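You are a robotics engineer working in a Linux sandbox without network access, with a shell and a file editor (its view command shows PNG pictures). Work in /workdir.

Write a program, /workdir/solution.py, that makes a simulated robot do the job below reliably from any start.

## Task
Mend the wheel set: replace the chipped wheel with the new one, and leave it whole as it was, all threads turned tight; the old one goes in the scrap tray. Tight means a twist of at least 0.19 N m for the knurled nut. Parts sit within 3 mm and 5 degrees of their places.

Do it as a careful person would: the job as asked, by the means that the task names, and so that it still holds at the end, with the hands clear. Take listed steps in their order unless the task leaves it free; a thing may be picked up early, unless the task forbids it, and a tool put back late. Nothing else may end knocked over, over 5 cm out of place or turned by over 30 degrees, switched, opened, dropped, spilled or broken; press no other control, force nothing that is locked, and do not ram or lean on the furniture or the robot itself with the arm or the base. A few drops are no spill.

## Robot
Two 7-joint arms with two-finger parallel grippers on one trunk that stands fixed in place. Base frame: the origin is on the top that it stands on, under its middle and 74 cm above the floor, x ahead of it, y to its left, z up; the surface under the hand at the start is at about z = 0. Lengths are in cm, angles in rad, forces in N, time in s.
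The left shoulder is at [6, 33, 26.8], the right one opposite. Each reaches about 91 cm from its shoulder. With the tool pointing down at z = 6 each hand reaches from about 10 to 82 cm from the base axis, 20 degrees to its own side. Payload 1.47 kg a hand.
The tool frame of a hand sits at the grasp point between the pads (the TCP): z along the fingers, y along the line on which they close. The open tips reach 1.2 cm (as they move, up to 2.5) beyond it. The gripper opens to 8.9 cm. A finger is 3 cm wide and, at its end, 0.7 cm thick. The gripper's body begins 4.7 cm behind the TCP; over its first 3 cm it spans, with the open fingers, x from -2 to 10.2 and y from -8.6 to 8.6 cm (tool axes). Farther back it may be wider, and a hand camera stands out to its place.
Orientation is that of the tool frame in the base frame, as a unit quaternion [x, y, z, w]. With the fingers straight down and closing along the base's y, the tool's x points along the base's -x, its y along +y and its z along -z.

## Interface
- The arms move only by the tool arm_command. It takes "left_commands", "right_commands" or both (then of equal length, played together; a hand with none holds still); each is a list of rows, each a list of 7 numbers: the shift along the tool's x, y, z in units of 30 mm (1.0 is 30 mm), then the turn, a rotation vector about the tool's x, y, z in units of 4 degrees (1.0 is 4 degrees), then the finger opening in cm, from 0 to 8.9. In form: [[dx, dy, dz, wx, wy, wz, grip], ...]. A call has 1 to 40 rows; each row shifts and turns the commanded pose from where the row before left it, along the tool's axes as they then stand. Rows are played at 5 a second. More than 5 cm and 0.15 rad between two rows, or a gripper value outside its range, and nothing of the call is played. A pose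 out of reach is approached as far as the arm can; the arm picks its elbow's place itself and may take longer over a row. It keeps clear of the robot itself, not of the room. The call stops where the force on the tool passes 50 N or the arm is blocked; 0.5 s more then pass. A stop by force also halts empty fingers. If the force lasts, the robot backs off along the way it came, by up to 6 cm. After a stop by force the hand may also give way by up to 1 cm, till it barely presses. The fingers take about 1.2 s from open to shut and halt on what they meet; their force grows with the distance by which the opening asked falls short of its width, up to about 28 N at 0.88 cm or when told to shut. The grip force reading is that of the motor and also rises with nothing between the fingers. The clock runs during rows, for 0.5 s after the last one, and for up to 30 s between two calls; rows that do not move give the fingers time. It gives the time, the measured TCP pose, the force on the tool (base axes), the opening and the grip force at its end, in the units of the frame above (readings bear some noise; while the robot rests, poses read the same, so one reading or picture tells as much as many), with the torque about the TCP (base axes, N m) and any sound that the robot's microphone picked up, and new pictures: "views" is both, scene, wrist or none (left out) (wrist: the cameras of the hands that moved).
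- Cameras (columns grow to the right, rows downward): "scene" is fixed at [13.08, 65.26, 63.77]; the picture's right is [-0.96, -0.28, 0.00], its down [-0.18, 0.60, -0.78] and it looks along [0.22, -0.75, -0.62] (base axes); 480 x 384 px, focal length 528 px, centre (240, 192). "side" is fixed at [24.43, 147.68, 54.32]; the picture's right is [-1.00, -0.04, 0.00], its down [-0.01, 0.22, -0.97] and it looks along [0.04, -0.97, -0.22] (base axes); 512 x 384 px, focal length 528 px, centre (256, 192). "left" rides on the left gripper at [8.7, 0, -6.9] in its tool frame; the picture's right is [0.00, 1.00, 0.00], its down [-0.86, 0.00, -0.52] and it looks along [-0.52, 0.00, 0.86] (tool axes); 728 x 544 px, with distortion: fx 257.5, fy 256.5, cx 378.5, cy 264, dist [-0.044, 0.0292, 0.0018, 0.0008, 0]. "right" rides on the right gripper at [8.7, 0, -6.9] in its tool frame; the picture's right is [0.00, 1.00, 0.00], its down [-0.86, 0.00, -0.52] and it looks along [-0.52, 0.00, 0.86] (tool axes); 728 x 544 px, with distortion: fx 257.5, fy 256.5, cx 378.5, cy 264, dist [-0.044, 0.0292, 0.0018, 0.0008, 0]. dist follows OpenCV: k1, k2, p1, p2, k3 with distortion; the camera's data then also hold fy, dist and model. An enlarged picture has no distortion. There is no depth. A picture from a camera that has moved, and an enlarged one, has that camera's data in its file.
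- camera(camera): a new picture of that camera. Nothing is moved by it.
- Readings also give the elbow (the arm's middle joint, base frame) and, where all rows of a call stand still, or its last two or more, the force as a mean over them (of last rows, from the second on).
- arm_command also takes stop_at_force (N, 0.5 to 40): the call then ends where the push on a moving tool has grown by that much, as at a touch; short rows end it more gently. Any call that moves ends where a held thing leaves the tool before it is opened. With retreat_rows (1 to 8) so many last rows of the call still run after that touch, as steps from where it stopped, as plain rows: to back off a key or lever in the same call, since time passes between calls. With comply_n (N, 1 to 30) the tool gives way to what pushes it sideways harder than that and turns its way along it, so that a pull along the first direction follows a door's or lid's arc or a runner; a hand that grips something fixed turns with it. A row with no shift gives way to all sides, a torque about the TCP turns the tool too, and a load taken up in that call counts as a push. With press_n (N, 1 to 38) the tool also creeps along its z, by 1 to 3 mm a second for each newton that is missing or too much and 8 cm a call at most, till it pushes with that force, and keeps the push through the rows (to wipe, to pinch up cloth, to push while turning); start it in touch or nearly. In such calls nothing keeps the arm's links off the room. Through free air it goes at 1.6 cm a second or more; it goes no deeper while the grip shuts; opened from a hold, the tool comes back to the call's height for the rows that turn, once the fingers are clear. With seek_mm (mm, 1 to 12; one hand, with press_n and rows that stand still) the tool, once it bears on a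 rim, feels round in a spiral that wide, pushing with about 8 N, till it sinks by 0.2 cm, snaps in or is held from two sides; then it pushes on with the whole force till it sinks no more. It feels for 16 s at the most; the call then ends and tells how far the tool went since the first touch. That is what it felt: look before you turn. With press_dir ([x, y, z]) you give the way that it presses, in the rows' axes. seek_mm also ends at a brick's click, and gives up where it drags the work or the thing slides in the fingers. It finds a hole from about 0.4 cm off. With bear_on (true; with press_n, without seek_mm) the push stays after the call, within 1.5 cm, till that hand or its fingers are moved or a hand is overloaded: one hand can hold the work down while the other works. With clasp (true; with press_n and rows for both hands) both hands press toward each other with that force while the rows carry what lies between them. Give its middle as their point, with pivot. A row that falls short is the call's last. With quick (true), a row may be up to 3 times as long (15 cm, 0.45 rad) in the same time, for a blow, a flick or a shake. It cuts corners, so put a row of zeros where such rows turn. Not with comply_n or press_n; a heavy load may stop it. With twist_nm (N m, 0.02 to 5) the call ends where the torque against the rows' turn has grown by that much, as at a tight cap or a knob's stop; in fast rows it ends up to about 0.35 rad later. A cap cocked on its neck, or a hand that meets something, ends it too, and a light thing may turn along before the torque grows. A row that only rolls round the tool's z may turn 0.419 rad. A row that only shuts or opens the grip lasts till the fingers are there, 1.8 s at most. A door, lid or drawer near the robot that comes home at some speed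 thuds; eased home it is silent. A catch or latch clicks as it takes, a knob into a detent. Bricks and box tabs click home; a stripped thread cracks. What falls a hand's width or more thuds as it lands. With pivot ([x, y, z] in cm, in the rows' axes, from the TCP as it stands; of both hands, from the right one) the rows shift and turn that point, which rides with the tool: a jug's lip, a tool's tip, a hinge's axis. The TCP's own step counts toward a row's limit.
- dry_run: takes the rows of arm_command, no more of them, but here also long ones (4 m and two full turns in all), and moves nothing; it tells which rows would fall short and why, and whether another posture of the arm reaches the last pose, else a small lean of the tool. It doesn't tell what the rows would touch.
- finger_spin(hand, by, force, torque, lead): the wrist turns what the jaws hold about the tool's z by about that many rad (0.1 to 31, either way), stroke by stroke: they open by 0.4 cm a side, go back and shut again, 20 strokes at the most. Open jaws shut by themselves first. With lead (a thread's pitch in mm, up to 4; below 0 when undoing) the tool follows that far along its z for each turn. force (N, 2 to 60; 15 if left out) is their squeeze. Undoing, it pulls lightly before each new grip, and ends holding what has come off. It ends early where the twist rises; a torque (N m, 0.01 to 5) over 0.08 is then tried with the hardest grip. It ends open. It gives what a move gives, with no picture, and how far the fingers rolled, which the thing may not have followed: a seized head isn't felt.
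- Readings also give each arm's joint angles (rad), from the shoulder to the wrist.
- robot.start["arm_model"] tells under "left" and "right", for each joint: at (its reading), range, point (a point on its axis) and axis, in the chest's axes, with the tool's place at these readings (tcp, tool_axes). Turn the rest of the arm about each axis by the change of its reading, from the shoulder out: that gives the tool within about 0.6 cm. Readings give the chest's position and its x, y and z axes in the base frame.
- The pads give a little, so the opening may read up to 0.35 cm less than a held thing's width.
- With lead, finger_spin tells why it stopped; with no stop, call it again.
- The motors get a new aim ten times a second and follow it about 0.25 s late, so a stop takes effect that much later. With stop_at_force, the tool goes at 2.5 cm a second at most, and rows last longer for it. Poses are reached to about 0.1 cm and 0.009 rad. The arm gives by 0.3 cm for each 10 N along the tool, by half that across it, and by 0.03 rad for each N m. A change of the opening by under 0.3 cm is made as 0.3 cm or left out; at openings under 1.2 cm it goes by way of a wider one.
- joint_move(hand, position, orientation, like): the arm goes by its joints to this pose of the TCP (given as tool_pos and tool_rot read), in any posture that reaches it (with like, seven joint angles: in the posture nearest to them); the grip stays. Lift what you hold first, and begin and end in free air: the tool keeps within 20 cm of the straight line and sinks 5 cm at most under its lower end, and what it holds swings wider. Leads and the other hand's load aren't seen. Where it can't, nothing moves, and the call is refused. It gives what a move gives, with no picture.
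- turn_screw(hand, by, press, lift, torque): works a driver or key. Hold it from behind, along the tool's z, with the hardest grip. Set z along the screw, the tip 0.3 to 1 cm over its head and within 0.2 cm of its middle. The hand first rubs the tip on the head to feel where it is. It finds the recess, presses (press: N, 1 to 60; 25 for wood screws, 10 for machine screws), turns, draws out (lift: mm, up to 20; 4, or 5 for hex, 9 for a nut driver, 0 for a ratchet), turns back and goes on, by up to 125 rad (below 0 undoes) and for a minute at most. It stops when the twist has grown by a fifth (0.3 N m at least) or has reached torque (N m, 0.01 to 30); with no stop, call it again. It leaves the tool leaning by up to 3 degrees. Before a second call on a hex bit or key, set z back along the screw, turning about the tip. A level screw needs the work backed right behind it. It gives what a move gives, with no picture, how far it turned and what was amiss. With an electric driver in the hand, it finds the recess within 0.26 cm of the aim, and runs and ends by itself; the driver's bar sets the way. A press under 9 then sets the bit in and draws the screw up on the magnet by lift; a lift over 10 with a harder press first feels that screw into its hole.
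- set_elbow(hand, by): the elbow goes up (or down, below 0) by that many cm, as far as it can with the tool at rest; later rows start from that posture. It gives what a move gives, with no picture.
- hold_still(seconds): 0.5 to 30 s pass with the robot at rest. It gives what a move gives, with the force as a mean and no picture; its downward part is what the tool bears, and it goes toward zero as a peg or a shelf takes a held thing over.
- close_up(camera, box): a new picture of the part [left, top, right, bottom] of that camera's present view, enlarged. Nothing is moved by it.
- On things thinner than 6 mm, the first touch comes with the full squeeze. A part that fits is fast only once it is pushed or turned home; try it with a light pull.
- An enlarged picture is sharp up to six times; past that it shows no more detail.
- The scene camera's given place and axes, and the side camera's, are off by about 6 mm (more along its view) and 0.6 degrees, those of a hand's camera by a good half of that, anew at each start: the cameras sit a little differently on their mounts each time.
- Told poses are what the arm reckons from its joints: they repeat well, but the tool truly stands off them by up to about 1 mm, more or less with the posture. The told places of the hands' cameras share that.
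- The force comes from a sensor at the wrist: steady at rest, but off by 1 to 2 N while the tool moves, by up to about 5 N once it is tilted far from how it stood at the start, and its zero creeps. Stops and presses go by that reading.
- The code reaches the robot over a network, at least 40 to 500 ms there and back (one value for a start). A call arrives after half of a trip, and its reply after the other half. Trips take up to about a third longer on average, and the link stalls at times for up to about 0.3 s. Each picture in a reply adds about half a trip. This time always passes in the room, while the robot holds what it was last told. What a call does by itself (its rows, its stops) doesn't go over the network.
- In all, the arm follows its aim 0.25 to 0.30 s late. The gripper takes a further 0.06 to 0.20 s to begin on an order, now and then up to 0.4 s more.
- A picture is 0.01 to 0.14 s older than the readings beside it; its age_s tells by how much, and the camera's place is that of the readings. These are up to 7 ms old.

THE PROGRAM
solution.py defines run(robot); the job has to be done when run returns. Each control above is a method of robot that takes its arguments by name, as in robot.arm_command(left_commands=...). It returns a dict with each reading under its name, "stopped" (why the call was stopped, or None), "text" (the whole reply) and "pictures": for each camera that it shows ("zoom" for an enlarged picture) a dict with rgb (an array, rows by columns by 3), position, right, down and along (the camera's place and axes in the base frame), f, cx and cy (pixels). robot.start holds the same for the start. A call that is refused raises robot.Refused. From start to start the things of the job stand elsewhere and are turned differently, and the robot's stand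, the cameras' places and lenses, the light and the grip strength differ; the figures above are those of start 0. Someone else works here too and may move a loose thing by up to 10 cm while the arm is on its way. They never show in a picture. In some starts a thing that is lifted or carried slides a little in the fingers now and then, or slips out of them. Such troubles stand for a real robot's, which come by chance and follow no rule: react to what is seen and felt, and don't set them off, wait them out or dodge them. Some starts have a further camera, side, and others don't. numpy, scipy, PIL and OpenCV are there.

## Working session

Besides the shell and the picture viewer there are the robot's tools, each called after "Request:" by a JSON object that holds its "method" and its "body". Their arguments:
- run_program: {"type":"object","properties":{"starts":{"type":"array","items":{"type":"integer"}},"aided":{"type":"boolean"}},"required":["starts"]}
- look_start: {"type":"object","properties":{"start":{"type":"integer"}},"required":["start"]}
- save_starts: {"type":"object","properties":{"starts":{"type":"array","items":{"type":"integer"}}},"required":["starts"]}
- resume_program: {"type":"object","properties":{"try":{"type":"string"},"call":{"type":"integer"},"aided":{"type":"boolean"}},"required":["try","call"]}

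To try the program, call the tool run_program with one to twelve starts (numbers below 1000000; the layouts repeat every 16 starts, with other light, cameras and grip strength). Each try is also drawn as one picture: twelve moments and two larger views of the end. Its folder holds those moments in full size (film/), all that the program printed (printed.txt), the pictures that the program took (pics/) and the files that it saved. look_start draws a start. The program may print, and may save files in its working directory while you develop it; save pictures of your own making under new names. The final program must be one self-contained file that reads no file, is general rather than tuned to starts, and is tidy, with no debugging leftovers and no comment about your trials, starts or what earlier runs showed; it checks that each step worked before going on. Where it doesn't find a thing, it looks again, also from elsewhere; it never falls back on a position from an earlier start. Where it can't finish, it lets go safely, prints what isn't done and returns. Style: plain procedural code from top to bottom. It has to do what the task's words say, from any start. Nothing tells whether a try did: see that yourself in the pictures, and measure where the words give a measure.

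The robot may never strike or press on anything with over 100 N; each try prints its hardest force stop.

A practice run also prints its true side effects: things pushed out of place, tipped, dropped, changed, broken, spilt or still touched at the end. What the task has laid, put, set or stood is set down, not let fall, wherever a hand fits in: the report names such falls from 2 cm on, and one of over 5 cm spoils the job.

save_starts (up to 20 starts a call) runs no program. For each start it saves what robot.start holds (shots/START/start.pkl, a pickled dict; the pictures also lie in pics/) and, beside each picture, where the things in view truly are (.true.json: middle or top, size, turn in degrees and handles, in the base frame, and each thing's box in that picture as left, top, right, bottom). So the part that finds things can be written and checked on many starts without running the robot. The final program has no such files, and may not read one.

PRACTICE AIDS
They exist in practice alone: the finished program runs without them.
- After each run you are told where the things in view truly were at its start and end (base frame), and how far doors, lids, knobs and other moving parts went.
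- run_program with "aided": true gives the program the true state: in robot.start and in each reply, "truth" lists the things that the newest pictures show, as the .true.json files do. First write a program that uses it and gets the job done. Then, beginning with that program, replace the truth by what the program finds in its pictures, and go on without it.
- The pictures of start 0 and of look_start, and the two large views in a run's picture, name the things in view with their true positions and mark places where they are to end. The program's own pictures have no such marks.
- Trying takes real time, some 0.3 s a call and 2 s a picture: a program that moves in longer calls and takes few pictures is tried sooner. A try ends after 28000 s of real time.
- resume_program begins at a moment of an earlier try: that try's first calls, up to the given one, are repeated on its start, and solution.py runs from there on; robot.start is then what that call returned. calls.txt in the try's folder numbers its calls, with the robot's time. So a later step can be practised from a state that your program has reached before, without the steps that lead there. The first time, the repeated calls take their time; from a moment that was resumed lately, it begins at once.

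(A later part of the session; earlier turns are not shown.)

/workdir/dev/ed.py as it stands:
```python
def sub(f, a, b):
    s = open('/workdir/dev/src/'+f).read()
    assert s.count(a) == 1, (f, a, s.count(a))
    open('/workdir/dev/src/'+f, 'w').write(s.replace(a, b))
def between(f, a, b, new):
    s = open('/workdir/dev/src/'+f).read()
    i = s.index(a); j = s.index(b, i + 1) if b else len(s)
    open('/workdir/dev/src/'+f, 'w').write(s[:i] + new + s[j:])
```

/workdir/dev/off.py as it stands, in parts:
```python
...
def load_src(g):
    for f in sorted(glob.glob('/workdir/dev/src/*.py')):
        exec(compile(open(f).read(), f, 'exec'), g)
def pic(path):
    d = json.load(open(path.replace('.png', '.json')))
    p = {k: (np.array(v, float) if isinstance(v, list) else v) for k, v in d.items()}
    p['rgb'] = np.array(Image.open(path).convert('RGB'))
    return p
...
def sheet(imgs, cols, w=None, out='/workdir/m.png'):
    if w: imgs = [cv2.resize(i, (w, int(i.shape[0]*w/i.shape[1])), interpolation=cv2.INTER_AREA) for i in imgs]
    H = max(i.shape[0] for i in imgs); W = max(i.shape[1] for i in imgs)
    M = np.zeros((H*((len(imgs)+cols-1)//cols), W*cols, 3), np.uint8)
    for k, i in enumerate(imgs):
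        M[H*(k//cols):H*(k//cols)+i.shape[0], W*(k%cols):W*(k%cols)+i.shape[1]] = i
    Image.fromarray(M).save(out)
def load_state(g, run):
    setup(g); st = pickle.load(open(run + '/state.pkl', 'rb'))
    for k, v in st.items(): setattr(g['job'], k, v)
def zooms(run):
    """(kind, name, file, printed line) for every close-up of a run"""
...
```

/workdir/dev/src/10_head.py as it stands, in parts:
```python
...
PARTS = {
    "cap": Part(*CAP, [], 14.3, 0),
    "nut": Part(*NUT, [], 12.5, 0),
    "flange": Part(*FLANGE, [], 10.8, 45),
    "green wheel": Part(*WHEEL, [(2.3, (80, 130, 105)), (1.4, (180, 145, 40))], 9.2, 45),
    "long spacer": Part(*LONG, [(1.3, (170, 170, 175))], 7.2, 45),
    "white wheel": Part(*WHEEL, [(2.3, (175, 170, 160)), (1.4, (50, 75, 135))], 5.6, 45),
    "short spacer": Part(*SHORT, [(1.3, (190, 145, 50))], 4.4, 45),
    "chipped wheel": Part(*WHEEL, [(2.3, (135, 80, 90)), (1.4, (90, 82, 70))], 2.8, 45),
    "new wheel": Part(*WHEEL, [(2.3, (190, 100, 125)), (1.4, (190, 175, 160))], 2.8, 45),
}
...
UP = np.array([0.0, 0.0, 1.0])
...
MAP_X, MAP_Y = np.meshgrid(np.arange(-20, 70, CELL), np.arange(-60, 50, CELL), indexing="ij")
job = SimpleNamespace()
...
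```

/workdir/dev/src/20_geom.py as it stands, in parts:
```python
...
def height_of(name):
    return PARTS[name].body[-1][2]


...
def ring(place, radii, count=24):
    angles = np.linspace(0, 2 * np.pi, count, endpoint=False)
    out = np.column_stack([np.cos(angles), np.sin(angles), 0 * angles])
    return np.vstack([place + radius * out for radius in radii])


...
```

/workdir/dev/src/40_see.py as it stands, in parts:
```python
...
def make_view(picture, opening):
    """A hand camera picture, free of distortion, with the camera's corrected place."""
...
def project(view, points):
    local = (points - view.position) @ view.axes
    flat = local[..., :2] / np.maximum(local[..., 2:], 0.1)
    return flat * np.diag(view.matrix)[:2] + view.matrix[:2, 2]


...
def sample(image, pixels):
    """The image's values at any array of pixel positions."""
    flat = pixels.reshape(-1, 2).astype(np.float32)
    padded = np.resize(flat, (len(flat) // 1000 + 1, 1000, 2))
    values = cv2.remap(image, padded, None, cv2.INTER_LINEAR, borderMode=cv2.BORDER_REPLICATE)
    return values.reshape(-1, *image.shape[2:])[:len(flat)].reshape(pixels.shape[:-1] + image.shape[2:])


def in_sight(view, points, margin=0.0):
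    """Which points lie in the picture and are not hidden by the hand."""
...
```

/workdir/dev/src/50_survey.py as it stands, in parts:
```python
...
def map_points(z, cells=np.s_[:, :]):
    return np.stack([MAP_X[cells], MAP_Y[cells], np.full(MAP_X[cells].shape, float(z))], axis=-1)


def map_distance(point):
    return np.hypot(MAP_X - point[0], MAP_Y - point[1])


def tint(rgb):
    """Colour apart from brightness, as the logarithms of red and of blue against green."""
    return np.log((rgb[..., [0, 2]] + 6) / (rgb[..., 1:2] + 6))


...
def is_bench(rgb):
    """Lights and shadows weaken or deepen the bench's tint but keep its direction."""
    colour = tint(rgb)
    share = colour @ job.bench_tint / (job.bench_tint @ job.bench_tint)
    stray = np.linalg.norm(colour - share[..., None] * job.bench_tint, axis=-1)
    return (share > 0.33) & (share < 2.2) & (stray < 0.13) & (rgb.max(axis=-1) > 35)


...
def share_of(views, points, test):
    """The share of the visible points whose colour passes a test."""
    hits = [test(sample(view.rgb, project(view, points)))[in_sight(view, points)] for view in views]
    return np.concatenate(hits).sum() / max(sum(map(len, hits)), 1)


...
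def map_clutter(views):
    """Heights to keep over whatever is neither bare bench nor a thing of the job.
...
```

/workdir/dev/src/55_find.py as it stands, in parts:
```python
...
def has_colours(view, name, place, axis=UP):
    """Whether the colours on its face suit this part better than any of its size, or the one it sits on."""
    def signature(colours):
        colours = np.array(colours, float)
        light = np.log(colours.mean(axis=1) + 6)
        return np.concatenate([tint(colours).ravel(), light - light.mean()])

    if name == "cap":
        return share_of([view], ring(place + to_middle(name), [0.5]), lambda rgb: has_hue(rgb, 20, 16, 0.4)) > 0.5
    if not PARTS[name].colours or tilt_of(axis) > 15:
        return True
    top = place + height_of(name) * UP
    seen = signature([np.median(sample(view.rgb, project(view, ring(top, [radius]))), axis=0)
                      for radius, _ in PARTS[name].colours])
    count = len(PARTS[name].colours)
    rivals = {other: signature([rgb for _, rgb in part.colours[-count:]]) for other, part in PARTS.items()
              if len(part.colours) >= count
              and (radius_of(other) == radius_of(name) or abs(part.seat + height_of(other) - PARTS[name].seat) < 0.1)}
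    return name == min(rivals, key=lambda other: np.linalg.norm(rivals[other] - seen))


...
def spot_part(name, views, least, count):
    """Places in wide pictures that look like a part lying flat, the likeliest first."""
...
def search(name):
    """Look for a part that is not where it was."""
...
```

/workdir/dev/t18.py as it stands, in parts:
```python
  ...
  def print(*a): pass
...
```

View /workdir/m.png

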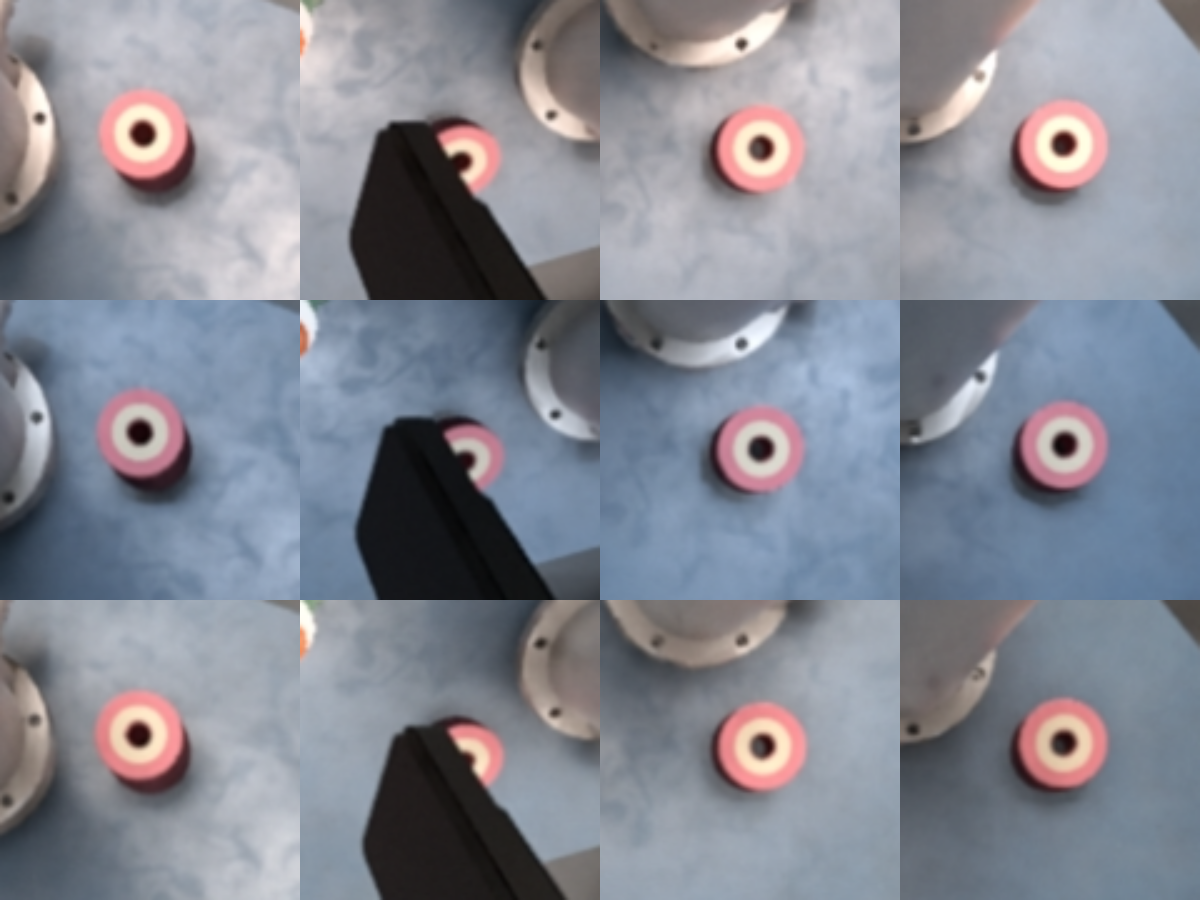

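```bash
cd /workdir; cat > dev/t31.py <<'E'
import sys, re; sys.path.insert(0,'/workdir/dev')
from off import *
load_src(globals())
for f in sorted(glob.glob('/workdir/runs/02*/state.pkl')+glob.glob('/workdir/runs/01[6-9]*/state.pkl')):
    run=f[:-10]
    try: load_state(globals(),run); V=job.first_views
    except Exception as e: continue
    cols=[]
    for v in V:
        for foot in job.shoulder.values():
            P=np.vstack([ring(foot*[1,1,0]+z*UP,[1.5],8) for z in (5,8,11)])
            s=in_sight(v,P,0.3)
            cols.append(sample(v.rgb,project(v,P[s]))) if s.any() else None
    c=np.vstack(cols); c=c[c.max(1)<245]
    body=np.vstack([v.rgb[500:520,280:470].reshape(-1,3) for v in V]); body=body[body.max(1)<245]
    pts=map_points(0)[(map_distance((20,0))<25)]
    B=np.vstack([sample(v.rgb,project(v,pts[in_sight(v,pts,0.3)])) for v in V]); T=tint(B)
    sel=T[np.linalg.norm(T-job.bench_tint,axis=1)<0.25]; u,s,vt=np.linalg.svd(sel[::20]-sel.mean(0),full_matrices=False)
    print(run[-12:],'bench',job.bench_tint,'rel col',job.bench_tint-np.median(tint(c),axis=0),'rel body',job.bench_tint-np.median(tint(body),axis=0) if len(body) else None,'dir',vt[0]*np.sign(vt[0,1]),'lum %.0f'%np.median(B.mean(1)))
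    del job.first_views
E
python3 dev/t31.py | awk '!s[substr($1,index($1,"start"))]++'
```

```text
/020_start59 bench [-0.143  0.094] rel col [-0.118  0.08 ] rel body [-0.146  0.133] dir [-0.709  0.705] lum 146
/020_start67 bench [-0.162  0.183] rel col [-0.181  0.148] rel body [-0.181  0.167] dir [-0.78   0.626] lum 116
/020_start71 bench [-0.173  0.132] rel col [-0.139  0.1  ] rel body [-0.169  0.147] dir [-0.799  0.601] lum 128
/020_start72 bench [-0.199  0.119] rel col [-0.157  0.122] rel body [-0.186  0.161] dir [-0.774  0.633] lum 118
/020_start75 bench [-0.151  0.135] rel col [-0.129  0.087] rel body [-0.119  0.125] dir [-0.739  0.673] lum 120
/020_start77 bench [-0.144  0.11 ] rel col [-0.142  0.1  ] rel body [-0.185  0.172] dir [-0.817  0.577] lum 105
/020_start78 bench [-0.148  0.109] rel col [-0.173  0.129] rel body [-0.187  0.167] dir [-0.796  0.606] lum 98
/020_start83 bench [-0.127  0.131] rel col [-0.162  0.117] rel body [-0.172  0.154] dir [-0.775  0.632] lum 128
s/021_start0 bench [-0.179  0.164] rel col [-0.181  0.132] rel body [-0.19   0.168] dir [-0.808  0.589] lum 112
/021_start11 bench [-0.139  0.149] rel col [-0.163  0.114] rel body [-0.174  0.151] dir [-0.758  0.652] lum 126
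s/021_start3 bench [-0.165  0.122] rel col [-0.185  0.133] rel body [-0.188  0.154] dir [-0.788  0.616] lum 123
s/021_start5 bench [-0.173  0.142] rel col [-0.169  0.132] rel body [-0.182  0.153] dir [-0.76  0.65] lum 134
s/021_start7 bench [-0.129  0.156] rel col [-0.137  0.101] rel body [-0.111  0.123] dir [-0.753  0.658] lum 109
s/021_start8 bench [-0.162  0.1  ] rel col [-0.17   0.145] rel body [-0.151  0.145] dir [-0.771  0.637] lum 96
/022_start13 bench [-0.171  0.143] rel col [-0.165  0.116] rel body [-0.201  0.167] dir [-0.844  0.537] lum 123
/022_start14 bench [-0.126  0.127] rel col [-0.167  0.129] rel body [-0.188  0.169] dir [-0.786  0.618] lum 123
s/022_start9 bench [-0.246  0.216] rel col [-0.177  0.142] rel body [-0.194  0.168] dir [-0.793  0.61 ] lum 127
026_start100 bench [-0.179  0.2  ] rel col [-0.159  0.109] rel body [-0.191  0.172] dir [-0.824  0.566] lum 118
026_start102 bench [-0.168  0.127] rel col [-0.16   0.119] rel body [-0.19   0.165] dir [-0.804  0.594] lum 126
026_start104 bench [-0.155  0.138] rel col [-0.148  0.121] rel body [-0.165  0.144] dir [-0.742  0.67 ] lum 105
026_start106 bench [-0.108  0.092] rel col [-0.154  0.1  ] rel body [-0.182  0.159] dir [-0.765  0.644] lum 128
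026_start107 bench [-0.168  0.162] rel col [-0.154  0.105] rel body [-0.175  0.154] dir [-0.767  0.641] lum 118
026_start108 bench [-0.245  0.154] rel col [-0.17   0.119] rel body [-0.189  0.156] dir [-0.797  0.604] lum 120
026_start111 bench [-0.16   0.114] rel col [-0.17   0.131] rel body [-0.193  0.166] dir [-0.83   0.557] lum 109
026_start113 bench [-0.173  0.143] rel col [-0.182  0.138] rel body [-0.192  0.169] dir [-0.825  0.566] lum 98
026_start114 bench [-0.11  0.11] rel col [-0.179  0.13 ] rel body [-0.187  0.163] dir [-0.8  0.6] lum 124
026_start115 bench [-0.192  0.146] rel col [-0.181  0.137] rel body [-0.192  0.162] dir [-0.79   0.613] lum 103
026_start119 bench [-0.139  0.105] rel col [-0.124  0.089] rel body [-0.154  0.139] dir [-0.741  0.671] lum 121
026_start126 bench [-0.213  0.151] rel col [-0.174  0.134] rel body [-0.192  0.169] dir [-0.811  0.585] lum 100
028_start122 bench [-0.082  0.088] rel col [-0.145  0.1  ] rel body [-0.184  0.16 ] dir [-0.778  0.628] lum 134
028_start128 bench [-0.125  0.125] rel col [-0.174  0.119] rel body [-0.19   0.172] dir [-0.823  0.568] lum 93
028_start129 bench [-0.105  0.085] rel col [-0.174  0.135] rel body [-0.186  0.168] dir [-0.787  0.617] lum 107
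028_start130 bench [-0.174  0.135] rel col [-0.185  0.134] rel body [-0.151  0.15 ] dir [-0.831  0.557] lum 97
028_start131 bench [-0.226  0.194] rel col [-0.181  0.133] rel body [-0.183  0.162] dir [-0.782  0.623] lum 114
028_start133 bench [-0.232  0.195] rel col [-0.173  0.15 ] rel body [-0.183  0.165] dir [-0.777  0.63 ] lum 101
028_start135 bench [-0.208  0.212] rel col [-0.134  0.101] rel body [-0.172  0.164] dir [-0.744  0.668] lum 110
028_start136 bench [-0.164  0.146] rel col [-0.161  0.126] rel body [-0.173  0.153] dir [-0.743  0.669] lum 107
028_start137 bench [-0.148  0.146] rel col [-0.179  0.141] rel body [-0.183  0.159] dir [-0.799  0.601] lum 104
028_start138 bench [-0.234  0.222] rel col [-0.171  0.134] rel body [-0.195  0.176] dir [-0.804  0.595] lum 102
028_start140 bench [-0.191  0.182] rel col [-0.158  0.103] rel body [-0.149  0.134] dir [-0.778  0.629] lum 134
028_start141 bench [-0.213  0.166] rel col [-0.163  0.113] rel body [-0.199  0.164] dir [-0.812  0.584] lum 105
```

```bash
cd /workdir/dev; cat > e1.py <<'E'
from ed import *
between('50_survey.py', "def is_bench(rgb):", "def share_of(", '''def is_bench(rgb):
    """Glare and shadows weaken or deepen the bench's tint against white but keep its direction."""
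    colour = tint(rgb) - job.white_tint
    share = colour @ job.bench_tint / (job.bench_tint @ job.bench_tint)
    stray = np.linalg.norm(colour - share[..., None] * job.bench_tint, axis=-1)
    return (share > 0.33) & (share < 2.2) & (stray < 0.13) & (np.abs(rgb.max(axis=-1) - 140) < 105)


def learn_bench(views):
    """White is the gripper's body at the foot of the pictures; the bench's tint prevails in front of the robot."""
    body = np.vstack([view.rgb[-44:-24, 280:470].reshape(-1, 3) for view in views])
    job.white_tint = np.median(tint(body[body.max(axis=1) <= max(np.percentile(body.max(axis=1), 10), 240)]), axis=0)
    points = map_points(0)[map_distance((20, 0)) < 25]
    colours = np.vstack([tint(sample(view.rgb, project(view, points[in_sight(view, points, 0.3)])))
                         for view in views]) - job.white_tint
    job.bench_tint = np.median(colours, axis=0)
    for _ in range(3):
        near = np.linalg.norm(colours - job.bench_tint, axis=1)
        job.bench_tint = np.median(colours[near < np.median(near)], axis=0)


''')
E
python3 e1.py; cd ..; cat > dev/t32.py <<'E'
import sys, re; sys.path.insert(0,'/workdir/dev')
from off import *
load_src(globals())
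def col(c): return cv2.applyColorMap(np.clip(c*8,0,255).astype(np.uint8),cv2.COLORMAP_JET)[::-1,::-1,::-1].copy()
ims=[]
for run in sys.argv[1:]:
    load_state(globals(),'/workdir/runs/'+run)
    job.lying={}; job.mounted=[]
    old=job.clutter.copy()
    learn_bench(job.first_views); map_clutter(job.first_views)
    f=spot_part('new wheel',job.first_views,0.4,1)
    for p in f: job.lying['new wheel']=p
    map_clutter(job.first_views)
    print(run,job.white_tint,job.bench_tint,f)
    ims+=[col(old),col(job.clutter)]
sheet(ims,4,330)
E
rm -f m.png; python3 dev/t32.py 028_start122 026_start106 028_start138 020_start75 021_start7 020_start59 026_start119 028_start140
```

```text
   ranked [(0.75, [2.0, -21.4, 0.0])]
028_start122 [ 0.102 -0.072] [-0.183  0.16 ] [array([  2.05, -21.4 ,   0.  ])]
   ranked [(0.78, [2.1, -21.4, 0.0])]
026_start106 [ 0.075 -0.067] [-0.182  0.159] [array([  2.1 , -21.45,   0.  ])]
   ranked [(0.77, [2.1, -21.4, 0.0])]
028_start138 [-0.039  0.047] [-0.193  0.174] [array([  2.1, -21.4,   0. ])]
   ranked [(0.81, [22.0, -24.7, 0.0])]
020_start75 [-0.032  0.01 ] [-0.121  0.126] [array([ 22. , -24.7,   0. ])]
   ranked [(0.81, [8.6, -14.1, 0.0])]
021_start7 [-0.017  0.033] [-0.11   0.122] [array([  8.55, -14.1 ,   0.  ])]
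   ranked [(0.82, [22.1, -24.7, 0.0])]
020_start59 [ 0.002 -0.04 ] [-0.146  0.134] [array([ 22.1, -24.7,   0. ])]
   ranked [(0.81, [8.8, -14.1, 0.0])]
026_start119 [ 0.015 -0.034] [-0.157  0.141] [array([  8.85, -14.1 ,   0.  ])]
   ranked [(0.81, [8.0, -17.2, 0.0])]
028_start140 [-0.042  0.048] [-0.151  0.137] [array([  8.05, -17.15,   0.  ])]
```

View /workdir/m.png

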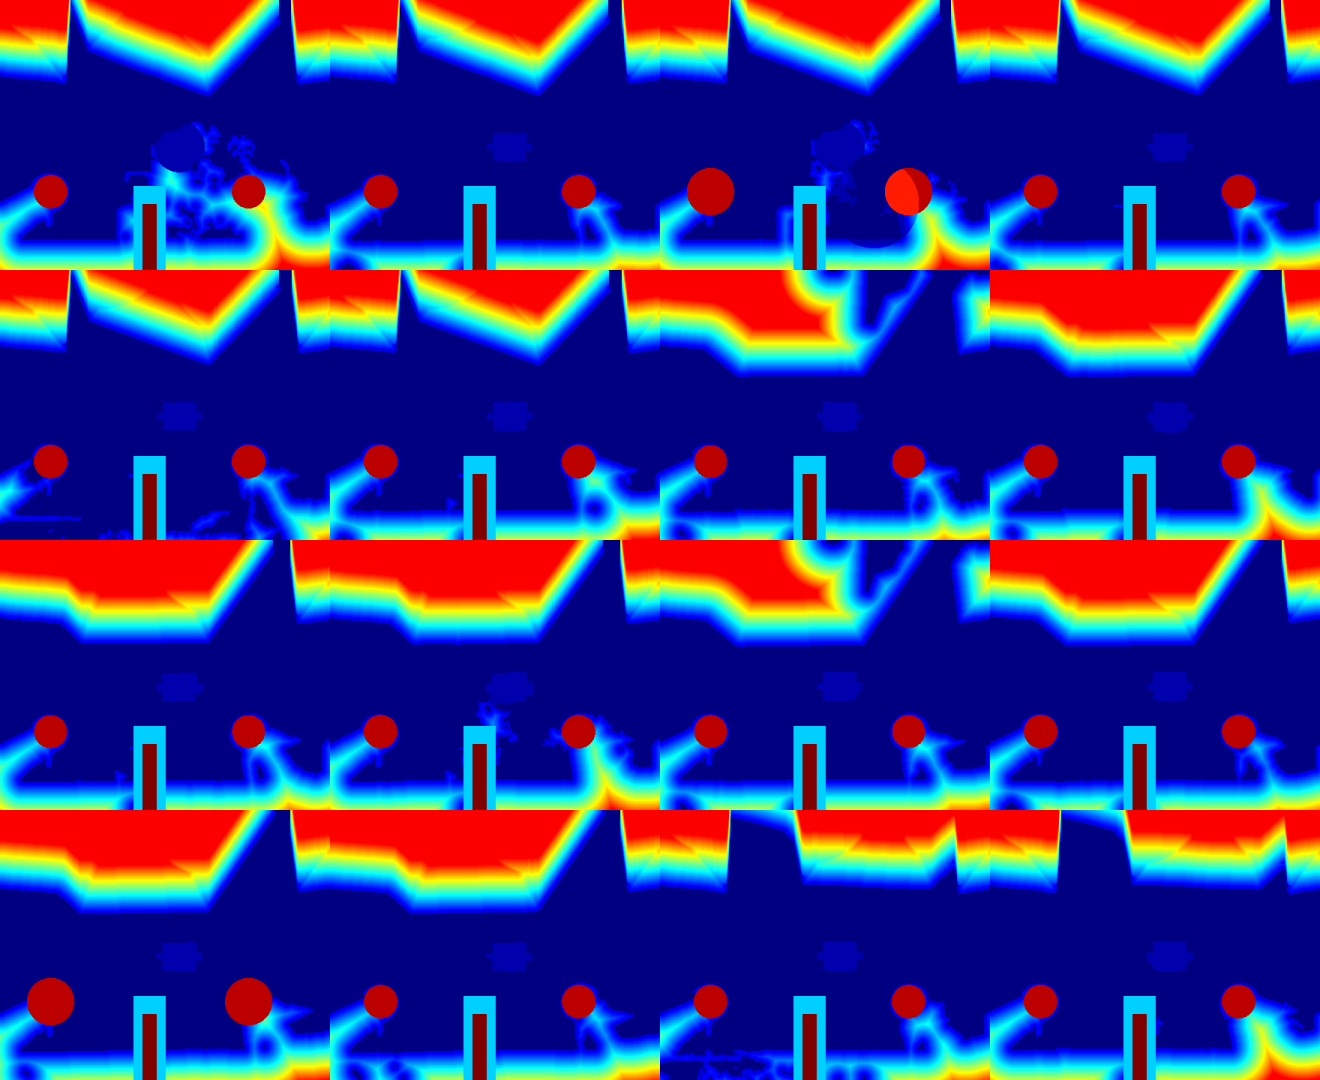

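```bash
cd /workdir; cat > dev/t33.py <<'E'
import sys, re; sys.path.insert(0,'/workdir/dev')
from off import *
load_src(globals())
def mk(th):
    def f(rgb):
        colour = tint(rgb) - job.white_tint
        share = colour @ job.bench_tint / (job.bench_tint @ job.bench_tint)
        stray = np.linalg.norm(colour - share[..., None] * job.bench_tint, axis=-1)
        return (share > th) & (share < 2.2) & (stray < 0.13) & (np.abs(rgb.max(axis=-1) - 140) < 105)
    return f
seen=set()
for f in sorted(glob.glob('/workdir/runs/02*/state.pkl'))[::-1]:
    run=f[:-10]; k=run.split('start')[1]
    if k in seen: continue
    seen.add(k)
    try: load_state(globals(),run); V=job.first_views
    except Exception as e: continue
    m=re.search(r"new wheel': array\(\[(.*?)\]",open(run+'/log.txt').read())
    job.lying={'new wheel':np.array(m.group(1).split(','),float) if m else np.array([2.1,-21.3,0])}; job.mounted=[]
    learn_bench(V); out=[]
    near=(MAP_X>-4)&(MAP_X<27)&(np.abs(MAP_Y)<26)&~((MAP_X<9)&(np.abs(MAP_Y)<7))
    ref=None
    for th in (0.4,0.33,0.25,0.18):
        is_bench=mk(th); map_clutter(V)
        c=job.clutter
        if ref is None: ref=c.copy()
        far=(MAP_X>job.spindle[0]+9)&(MAP_X<60)
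        out.append('%4d/%4d'%((c[near]>1.5).sum(),((ref-c)[far]>2.5).sum()))
    print(run[-12:],*out)
    del job.first_views
E
python3 dev/t33.py
```

```text
028_start141   32/   0   32/   9   32/  23   32/  68
028_start140 1346/   0   20/   9    0/  20    0/  35
028_start138    8/   0    8/  14    8/  24    8/  35
028_start137   94/   0   81/  24   74/  43   74/ 134
028_start136   68/   0   67/  77   66/  93   66/ 228
028_start135    0/   0    0/   3    0/   9    0/  13
028_start133   91/   0   74/  11   73/  97   73/1747
028_start131    0/   0    0/   7    0/  18    0/ 836
028_start130  902/   0  197/   7  114/  31  114/  33
028_start129   37/   0   37/  13   37/  24   37/ 357
028_start128   53/   0   53/   5   53/  13   53/  21
028_start122    0/   0    0/   6    0/  25    0/  36
027_start119  676/   0  664/   5  657/  11  647/  15
026_start126   36/   0   36/  16   36/  33   36/  52
026_start115   47/   0   47/   6   47/   9   47/ 847
026_start114   53/   0   53/   9   53/  22   53/  51
026_start113    8/   0    8/  78    8/ 110    8/ 351
026_start111    0/   0    0/  27    0/  61    0/ 123
026_start108   16/   0    0/   8    0/  18    0/ 568
026_start107    0/   0    0/   4    0/  12    0/  17
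026_start106   32/   0   32/  13   32/  56   32/  67
026_start104  623/   0   62/   9   62/  85   62/ 149
026_start102    0/   0    0/  13    0/  23    0/  33
026_start100    0/   0    0/  12    0/ 144    0/ 217
/025_start14   36/   0   36/  19   36/  38   36/ 119
s/024_start5  384/   0  374/  85  368/ 113  368/ 814
s/022_start9 1429/   0   61/  94   59/ 115   59/1033
s/022_start7 2244/   0 1463/   4  668/   6  333/   9
s/022_start3    0/   0    0/   8    0/  16    0/  24
/022_start13  993/   0   36/  14   36/  29    0/  72
/022_start11    0/   0    0/   4    0/  10    0/  13
s/022_start0    0/   0    0/  10    0/  24    0/  35
s/021_start8  387/   0  331/  78   80/ 101   63/ 164
/020_start83    0/   0    0/  12    0/  24    0/  31
/020_start78   48/   0   48/  10   48/  26   48/  68
/020_start77   32/   0   32/  23    0/  36    0/  61
/020_start75   57/   0    0/  10    0/  17    0/  20
/020_start72  119/   0   68/  16   68/  41   68/ 309
/020_start71  123/   0    0/   8    0/  15    0/  19
/020_start67  276/   0    0/  12    0/  21    0/ 790
/020_start59    0/   0    0/   6    0/  13    0/  28
```

```bash
cd /workdir; cat > dev/t34.py <<'E'
import sys, re, collections; sys.path.insert(0,'/workdir/dev')
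from off import *
load_src(globals())
rows=[]
for f in sorted(glob.glob('/workdir/runs/02[0-8]*/state.pkl')):
    run=f[:-10]
    try: load_state(globals(),run); V=job.first_views; Z=zooms(run)
    except Exception as e: continue
    learn_bench(V)
    for kind,name,fn,line,o,_ in Z:
        if kind=='gauge' or not PARTS[name].colours: continue
        sup=float(re.search(r'support (\S+)',line).group(1))
        if sup<0.68: continue
        place=np.array(re.search(r'\[(.*?)\]',line).group(1).split(),float)
        if kind=='inspect' and float(re.search(r'axis \[(.*?)\]',line).group(1).split()[2])<0.97: continue
        v=make_view(pic(fn),o); top=place+height_of(name)*UP
        rows.append((run[-12:],kind,name,fn,line.split()[-1],job.white_tint.copy(),[np.median(sample(v.rgb,project(v,ring(top,[r]))),axis=0) for r,_ in PARTS[name].colours]))
    del job.first_views
pickle.dump(rows,open('/workdir/dev/cols.pkl','wb'))
print(len(rows))
for r in rows:
    if r[4]!='True': print(r)
E
timeout 560 python3 dev/t34.py
```

```text
917
('s/022_start0', 'onspindle', 'short spacer', '/workdir/runs/022_start0/pics/279_zoom.png', 'False', array([ 0.012, -0.004], dtype=float32), [array([185.943, 177.671, 159.375], dtype=float32)])
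('s/022_start0', 'onspindle', 'short spacer', '/workdir/runs/022_start0/pics/282_zoom.png', 'False', array([ 0.012, -0.004], dtype=float32), [array([184.375, 175.435, 157.359], dtype=float32)])
('s/022_start3', 'onspindle', 'long spacer', '/workdir/runs/022_start3/pics/289_zoom.png', 'False', array([ 0.024, -0.033], dtype=float32), [array([ 73.159,  99.045, 145.109], dtype=float32)])
('s/022_start3', 'onspindle', 'long spacer', '/workdir/runs/022_start3/pics/292_zoom.png', 'False', array([ 0.024, -0.033], dtype=float32), [array([ 71.991,  97.062, 142.641], dtype=float32)])
('s/022_start3', 'onspindle', 'long spacer', '/workdir/runs/022_start3/pics/329_zoom.png', 'False', array([ 0.024, -0.033], dtype=float32), [array([ 86.922, 115.656, 169.411], dtype=float32)])
('s/022_start3', 'onspindle', 'long spacer', '/workdir/runs/022_start3/pics/370_zoom.png', 'False', array([ 0.024, -0.033], dtype=float32), [array([ 83.23 , 111.568, 163.625], dtype=float32)])
('028_start138', 'inspect', 'new wheel', '/workdir/runs/028_start138/pics/222_zoom.png', 'False', array([-0.039,  0.047], dtype=float32), [array([107.191,  64.129,  74.457], dtype=float32), array([78.722, 77.862, 70.812], dtype=float32)])
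```

```bash
cd /workdir; sed -i 's/(share > 0.33)/(share > 0.25)/' dev/src/50_survey.py; cat > dev/t35.py <<'E'
import sys, re, collections; sys.path.insert(0,'/workdir/dev')
from off import *
load_src(globals())
rows=pickle.load(open('/workdir/dev/cols.pkl','rb'))
by=collections.defaultdict(list)
for run,kind,name,fn,ok,w,c in rows:
    if ok!='True' and 'spacer' in name: continue
    c=np.array(c); l=np.log(c.mean(1)+6)
    by[name,kind].append(np.concatenate([(tint(c)-w).ravel(),l-l.mean(),l[-1:]]))
for k in sorted(by):
    a=np.array(by[k]); print(k,len(a)); print('   lo',a.min(0),'\n   md',np.median(a,0),'\n   hi',a.max(0))
for n,p in PARTS.items():
    if p.colours:
        c=np.array([x for _,x in p.colours],float); l=np.log(c.mean(1)+6); print(n,tint(c).ravel(),l-l.mean())
ims=[pic('/workdir/runs/028_start138/pics/222_zoom.png')['rgb']]+[pic(r[3])['rgb'] for r in rows if r[2]=='chipped wheel' and r[1]=='inspect'][:5]
sheet(ims,3,400)
E
rm -f m.png; python3 dev/t35.py
```

```text
('chipped wheel', 'inspect') 45
   lo [ 0.399  0.026  0.072 -0.161  0.055 -0.223  4.06 ] 
   md [ 0.433  0.062  0.082 -0.132  0.076 -0.076  4.669] 
   hi [ 0.498  0.082  0.146 -0.119  0.223 -0.055  5.019]
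('chipped wheel', 'onspindle') 44
   lo [ 0.404  0.02   0.072 -0.163  0.073 -0.105  4.41 ] 
   md [ 0.425  0.057  0.082 -0.121  0.086 -0.086  4.66 ] 
   hi [ 0.494  0.081  0.132 -0.107  0.105 -0.073  4.878]
('green wheel', 'inspect') 84
   lo [-0.38  -0.228  0.091 -1.087 -0.137  0.075  4.512] 
   md [-0.359 -0.183  0.2   -1.018 -0.102  0.102  4.966] 
   hi [-0.287 -0.154  0.289 -0.921 -0.075  0.137  5.256]
('green wheel', 'onspindle') 85
   lo [-0.372 -0.211  0.185 -1.046 -0.099  0.06   4.688] 
   md [-0.352 -0.176  0.199 -0.977 -0.076  0.076  4.951] 
   hi [-0.297 -0.159  0.257 -0.911 -0.06   0.099  5.223]
('long spacer', 'inspect') 112
   lo [-0.075 -0.066  0.     3.634] 
   md [-0.002  0.012  0.     4.936] 
   hi [0.123 0.065 0.    5.564]
('long spacer', 'onspindle') 81
   lo [-0.076 -0.031  0.     5.042] 
   md [-0.011  0.016  0.     5.367] 
   hi [0.048 0.052 0.    5.563]
('new wheel', 'inspect') 65
   lo [ 0.438  0.062  0.017 -0.157 -0.135 -0.036  4.404] 
   md [ 0.5    0.093  0.041 -0.108 -0.111  0.111  5.185] 
   hi [ 0.585  0.116  0.097 -0.093  0.036  0.135  5.519]
('new wheel', 'onspindle') 36
   lo [ 0.447  0.065  0.027 -0.132 -0.098  0.077  4.964] 
   md [ 0.488  0.099  0.039 -0.104 -0.084  0.084  5.209] 
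   hi [ 0.552  0.111  0.094 -0.091 -0.077  0.098  5.399]
('short spacer', 'inspect') 94
   lo [-0.006 -1.031  0.     4.147] 
   md [ 0.236 -0.931  0.     4.796] 
   hi [ 0.312 -0.571  0.     5.352]
('short spacer', 'onspindle') 86
   lo [-0.001 -0.943  0.     4.65 ] 
   md [ 0.214 -0.895  0.     5.067] 
   hi [ 0.291 -0.616  0.     5.379]
('white wheel', 'inspect') 98
   lo [-0.03  -0.093 -0.369  0.384  0.267 -0.431  3.922] 
   md [ 0.024 -0.052 -0.323  0.421  0.317 -0.317  4.636] 
   hi [ 0.093  0.01  -0.24   0.455  0.431 -0.267  5.03 ]
('white wheel', 'onspindle') 81
   lo [-0.003 -0.088 -0.328  0.37   0.299 -0.359  4.334] 
   md [ 0.022 -0.05  -0.303  0.41   0.337 -0.337  4.654] 
   hi [ 0.084  0.005 -0.221  0.44   0.359 -0.299  4.954]
green wheel [-0.458 -0.203  0.208 -1.189] [-0.07  0.07]
long spacer [0.    0.028] [0.]
white wheel [ 0.028 -0.058 -0.369  0.554] [ 0.316 -0.316]
short spacer [ 0.261 -0.992] [0.]
chipped wheel [ 0.494  0.11   0.087 -0.147] [ 0.108 -0.108]
new wheel [ 0.615  0.212  0.08  -0.087] [-0.113  0.113]
```

View /workdir/m.png

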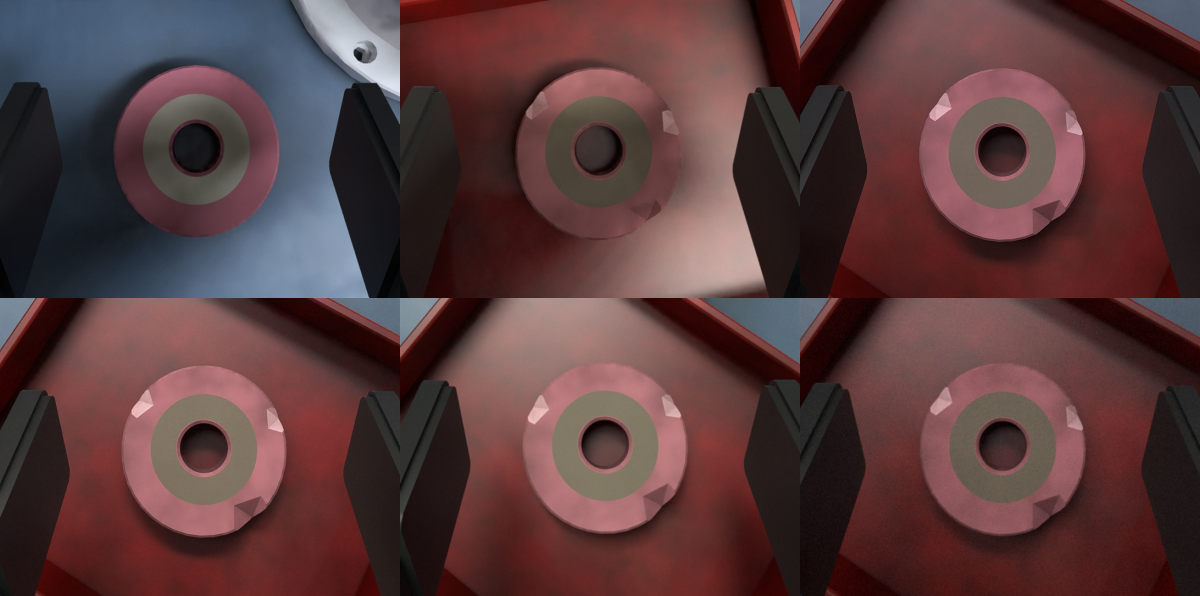

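```bash
cd /workdir/dev; cat > e1.py <<'E'
from ed import *
sub('10_head.py', "[(2.3, (80, 130, 105)), (1.4, (180, 145, 40))]", "[(2.1, (93, 135, 112)), (1.55, (196, 159, 55))]")
sub('10_head.py', "[(1.3, (170, 170, 175))]", "[(1.3, (170, 171, 173))]")
sub('10_head.py', "[(2.3, (175, 170, 160)), (1.4, (50, 75, 135))]", "[(2.1, (195, 190, 180)), (1.55, (62, 87, 135))]")
sub('10_head.py', "[(1.3, (190, 145, 50))]", "[(1.3, (183, 145, 55))]")
sub('10_head.py', "[(2.3, (135, 80, 90)), (1.4, (90, 82, 70))]", "[(2.1, (165, 105, 112)), (1.55, (119, 109, 95))]")
sub('10_head.py', "[(2.3, (190, 100, 125)), (1.4, (190, 175, 160))]", "[(2.1, (192, 115, 127)), (1.55, (190, 182, 163))]")
sub('55_find.py', '''    def signature(colours):
        colours = np.array(colours, float)
        light = np.log(colours.mean(axis=1) + 6)
        return np.concatenate([tint(colours).ravel(), light - light.mean()])
''', '''    def signature(colours, white=0):
        colours = np.array(colours, float)
        light = np.log(colours.mean(axis=1) + 6)
        return np.concatenate([(tint(colours) - white).ravel(), light - light.mean()])
''')
sub('55_find.py', '''                      for radius, _ in PARTS[name].colours])
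''', '''                      for radius, _ in PARTS[name].colours], job.white_tint)
''')
E
python3 e1.py; cd ..; timeout 500 python3 dev/t34.py | cut -c1-110; cat >> dev/t35.py <<'E'
def sig(c,w=0):
    c=np.array(c,float); l=np.log(c.mean(1)+6); return np.concatenate([(tint(c)-w).ravel(),l-l.mean()])
R={n:sig([x for _,x in PARTS[n].colours]) for n in ('new wheel','chipped wheel')}
d=R['new wheel']-R['chipped wheel']
for n in R:
    m=sorted((sig(r[6],r[5])-R['chipped wheel'])@d/(d@d) for r in rows if r[2]==n); print(n,np.round(m[:5],2),np.round(m[-5:],2))
E
python3 dev/t35.py | tail -2; sh dev/lg.sh 028_start131 84 125 190 | grep -v "overview\|onspindle"
```

```text
917
('s/022_start0', 'onspindle', 'short spacer', '/workdir/runs/022_start0/pics/279_zoom.png', 'False', array([ 0
('s/022_start0', 'onspindle', 'short spacer', '/workdir/runs/022_start0/pics/282_zoom.png', 'False', array([ 0
('s/022_start3', 'onspindle', 'long spacer', '/workdir/runs/022_start3/pics/289_zoom.png', 'False', array([ 0.
('s/022_start3', 'onspindle', 'long spacer', '/workdir/runs/022_start3/pics/292_zoom.png', 'False', array([ 0.
('s/022_start3', 'onspindle', 'long spacer', '/workdir/runs/022_start3/pics/329_zoom.png', 'False', array([ 0.
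('s/022_start3', 'onspindle', 'long spacer', '/workdir/runs/022_start3/pics/370_zoom.png', 'False', array([ 0.
('028_start138', 'inspect', 'new wheel', '/workdir/runs/028_start138/pics/222_zoom.png', 'False', array([-0.03
new wheel [0.59 0.89 0.91 0.91 0.92] [1.12 1.12 1.14 1.15 1.2 ]
chipped wheel [-0.47 -0.17 -0.16 -0.13 -0.12] [0.06 0.07 0.07 0.07 0.08]
# 84 unscrew_nut<take_off t168 [20.97, -9.9, 16.41] az84/0 F [0.2, 0.1, -1.2] Tz 0.01 o 3.6 28.3  
# 85 lift_off<take_off t169 [20.94, -9.85, 19.03] az85/0 F [-0.1, 0.3, -1.0] Tz 0.0 o 3.6 27.8  
   gauge nut shift [-0.03  0.05  0.06] world [ 0.04 -0.03 -0.06] pitch 0.7 support 0.93
# 88 follow<travel<set_down t172 [24.32, -11.72, 18.8] az41/0 F [0.0, 0.1, -0.7] Tz 0.0 o 0.0 1.3 stopped in row 8 : the held thing left the tool; the commanded pose is now the measured one 
   trouble the nut slipped out of the hand
# 89 set_fingers<let_go<release t173 [24.33, -11.74, 18.8] az41/0 F [-0.3, 0.2, 0.0] Tz 0.0 o 5.33 0.1  
# 90 hold_still t176 [24.33, -11.74, 18.8] az41/0 F [-0.2, -0.1, -0.3] Tz 0.0 o 5.33 0.1  
# 92 follow<travel<spindle_heading t180 [20.97, -9.89, 19.84] az-71/0 F [-0.2, 0.3, -0.2] Tz 0.0 o 5.33 0.1  
# 95 rise<look_on_spindle<recover t181 [20.95, -9.93, 21.45] az-70/0 F [0.1, 0.1, -0.2] Tz -0.01 o 5.33 0.1  
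# 98 recover t182 [20.94, -9.94, 21.42] az-70/0 F [0.1, 0.1, -0.2] Tz -0.01 o 5.33 0.1  
# 99 camera full_view<likely_places<search
   ranked []
# 105 set_elbow t195 [26.0, -3.98, 33.0] az-20/15 F [-0.3, 0.2, 0.0] Tz 0.0 o 8.88 0.1  ['left hand out of reach, approached as far as the arm can: row 1']
   ranked [(0.71, [38.0, -40.3, 0.0]), (0.45, [21.0, -16.8, 0.0]), (0.45, [-17.6, 5.4, 0.0]), (0.41, [20.9, -3.2, 0.0])]
   ranked [(0.15, [38.0, -39.5, 0.0]), (0.02, [43.0, -28.0, 0.0]), (0.01, [31.2, -5.2, 0.0]), (0.01, [42.5, -24.0, 0.0])]
# 113 dry NO in_reach<travel<look_closer left hand would fall short: row 13, 14, 15, 16 (row 13: the arm is stretched; short by 2.3 cm and 0.07 rad; no clear posture reach
# 114 dry NO in_reach<travel<look_closer left hand would fall short: row 16, 17, 18, 19, 20, 21 (row 16: the arm is stretched; short by 1.2 cm and 0.052 rad; no clear post
# 115 dry NO in_reach<travel<look_closer left hand would fall short: row 13, 14, 15, 16 (row 13: the arm is stretched; short by 3.1 cm and 0.052 rad; no clear posture reac
# 116 dry NO in_reach<travel<look_closer left hand would fall short: row 19, 20, 21, 22, 23, 24, 25, 26 (row 19: the arm is stretched; short by 0.8 cm and 0.052 rad; no cl
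# 117 dry NO in_reach<travel<look_closer left hand would fall short: row 8, 9, 10, 11 (row 8: the arm is stretched; short by 1.2 cm and 0.017 rad; no clear posture reaches
# 118 dry NO in_reach<travel<look_closer left hand would fall short: row 21, 22, 23, 24, 25, 26, 27, 28, 29, 30 (row 21: the arm is stretched; short by 0.3 cm and 0.017 ra
# 119 dry NO in_reach<travel<look_closer left hand would fall short: row 7, 8, 9, 10, 11 (row 7: the arm is stretched; short by 0.6 cm and 0.017 rad; no clear posture reac
# 120 dry NO in_reach<travel<look_closer left hand would fall short: row 24, 25, 26, 27, 28, 29, 30, 31, 32, 33, 34, 35 (row 24: the arm is stretched; short by 0.7 cm and 
# 121 dry NO in_reach<travel<look_closer left hand would fall short: row 6, 7, 8, 9, 10, 11 (row 6: the arm is stretched; short by 0.5 cm and 0.017 rad; no clear posture r
# 123 follow<travel<look_closer t215 [37.88, -40.32, 7.48] az-101/45 F [0.8, 0.3, -1.0] Tz -0.05 o 8.88 0.1  
   inspect nut [ 37.96 -40.15  -0.16] axis [-0. -0. -1.] ev 22.5 support 0.93 True
== take_off flange
```

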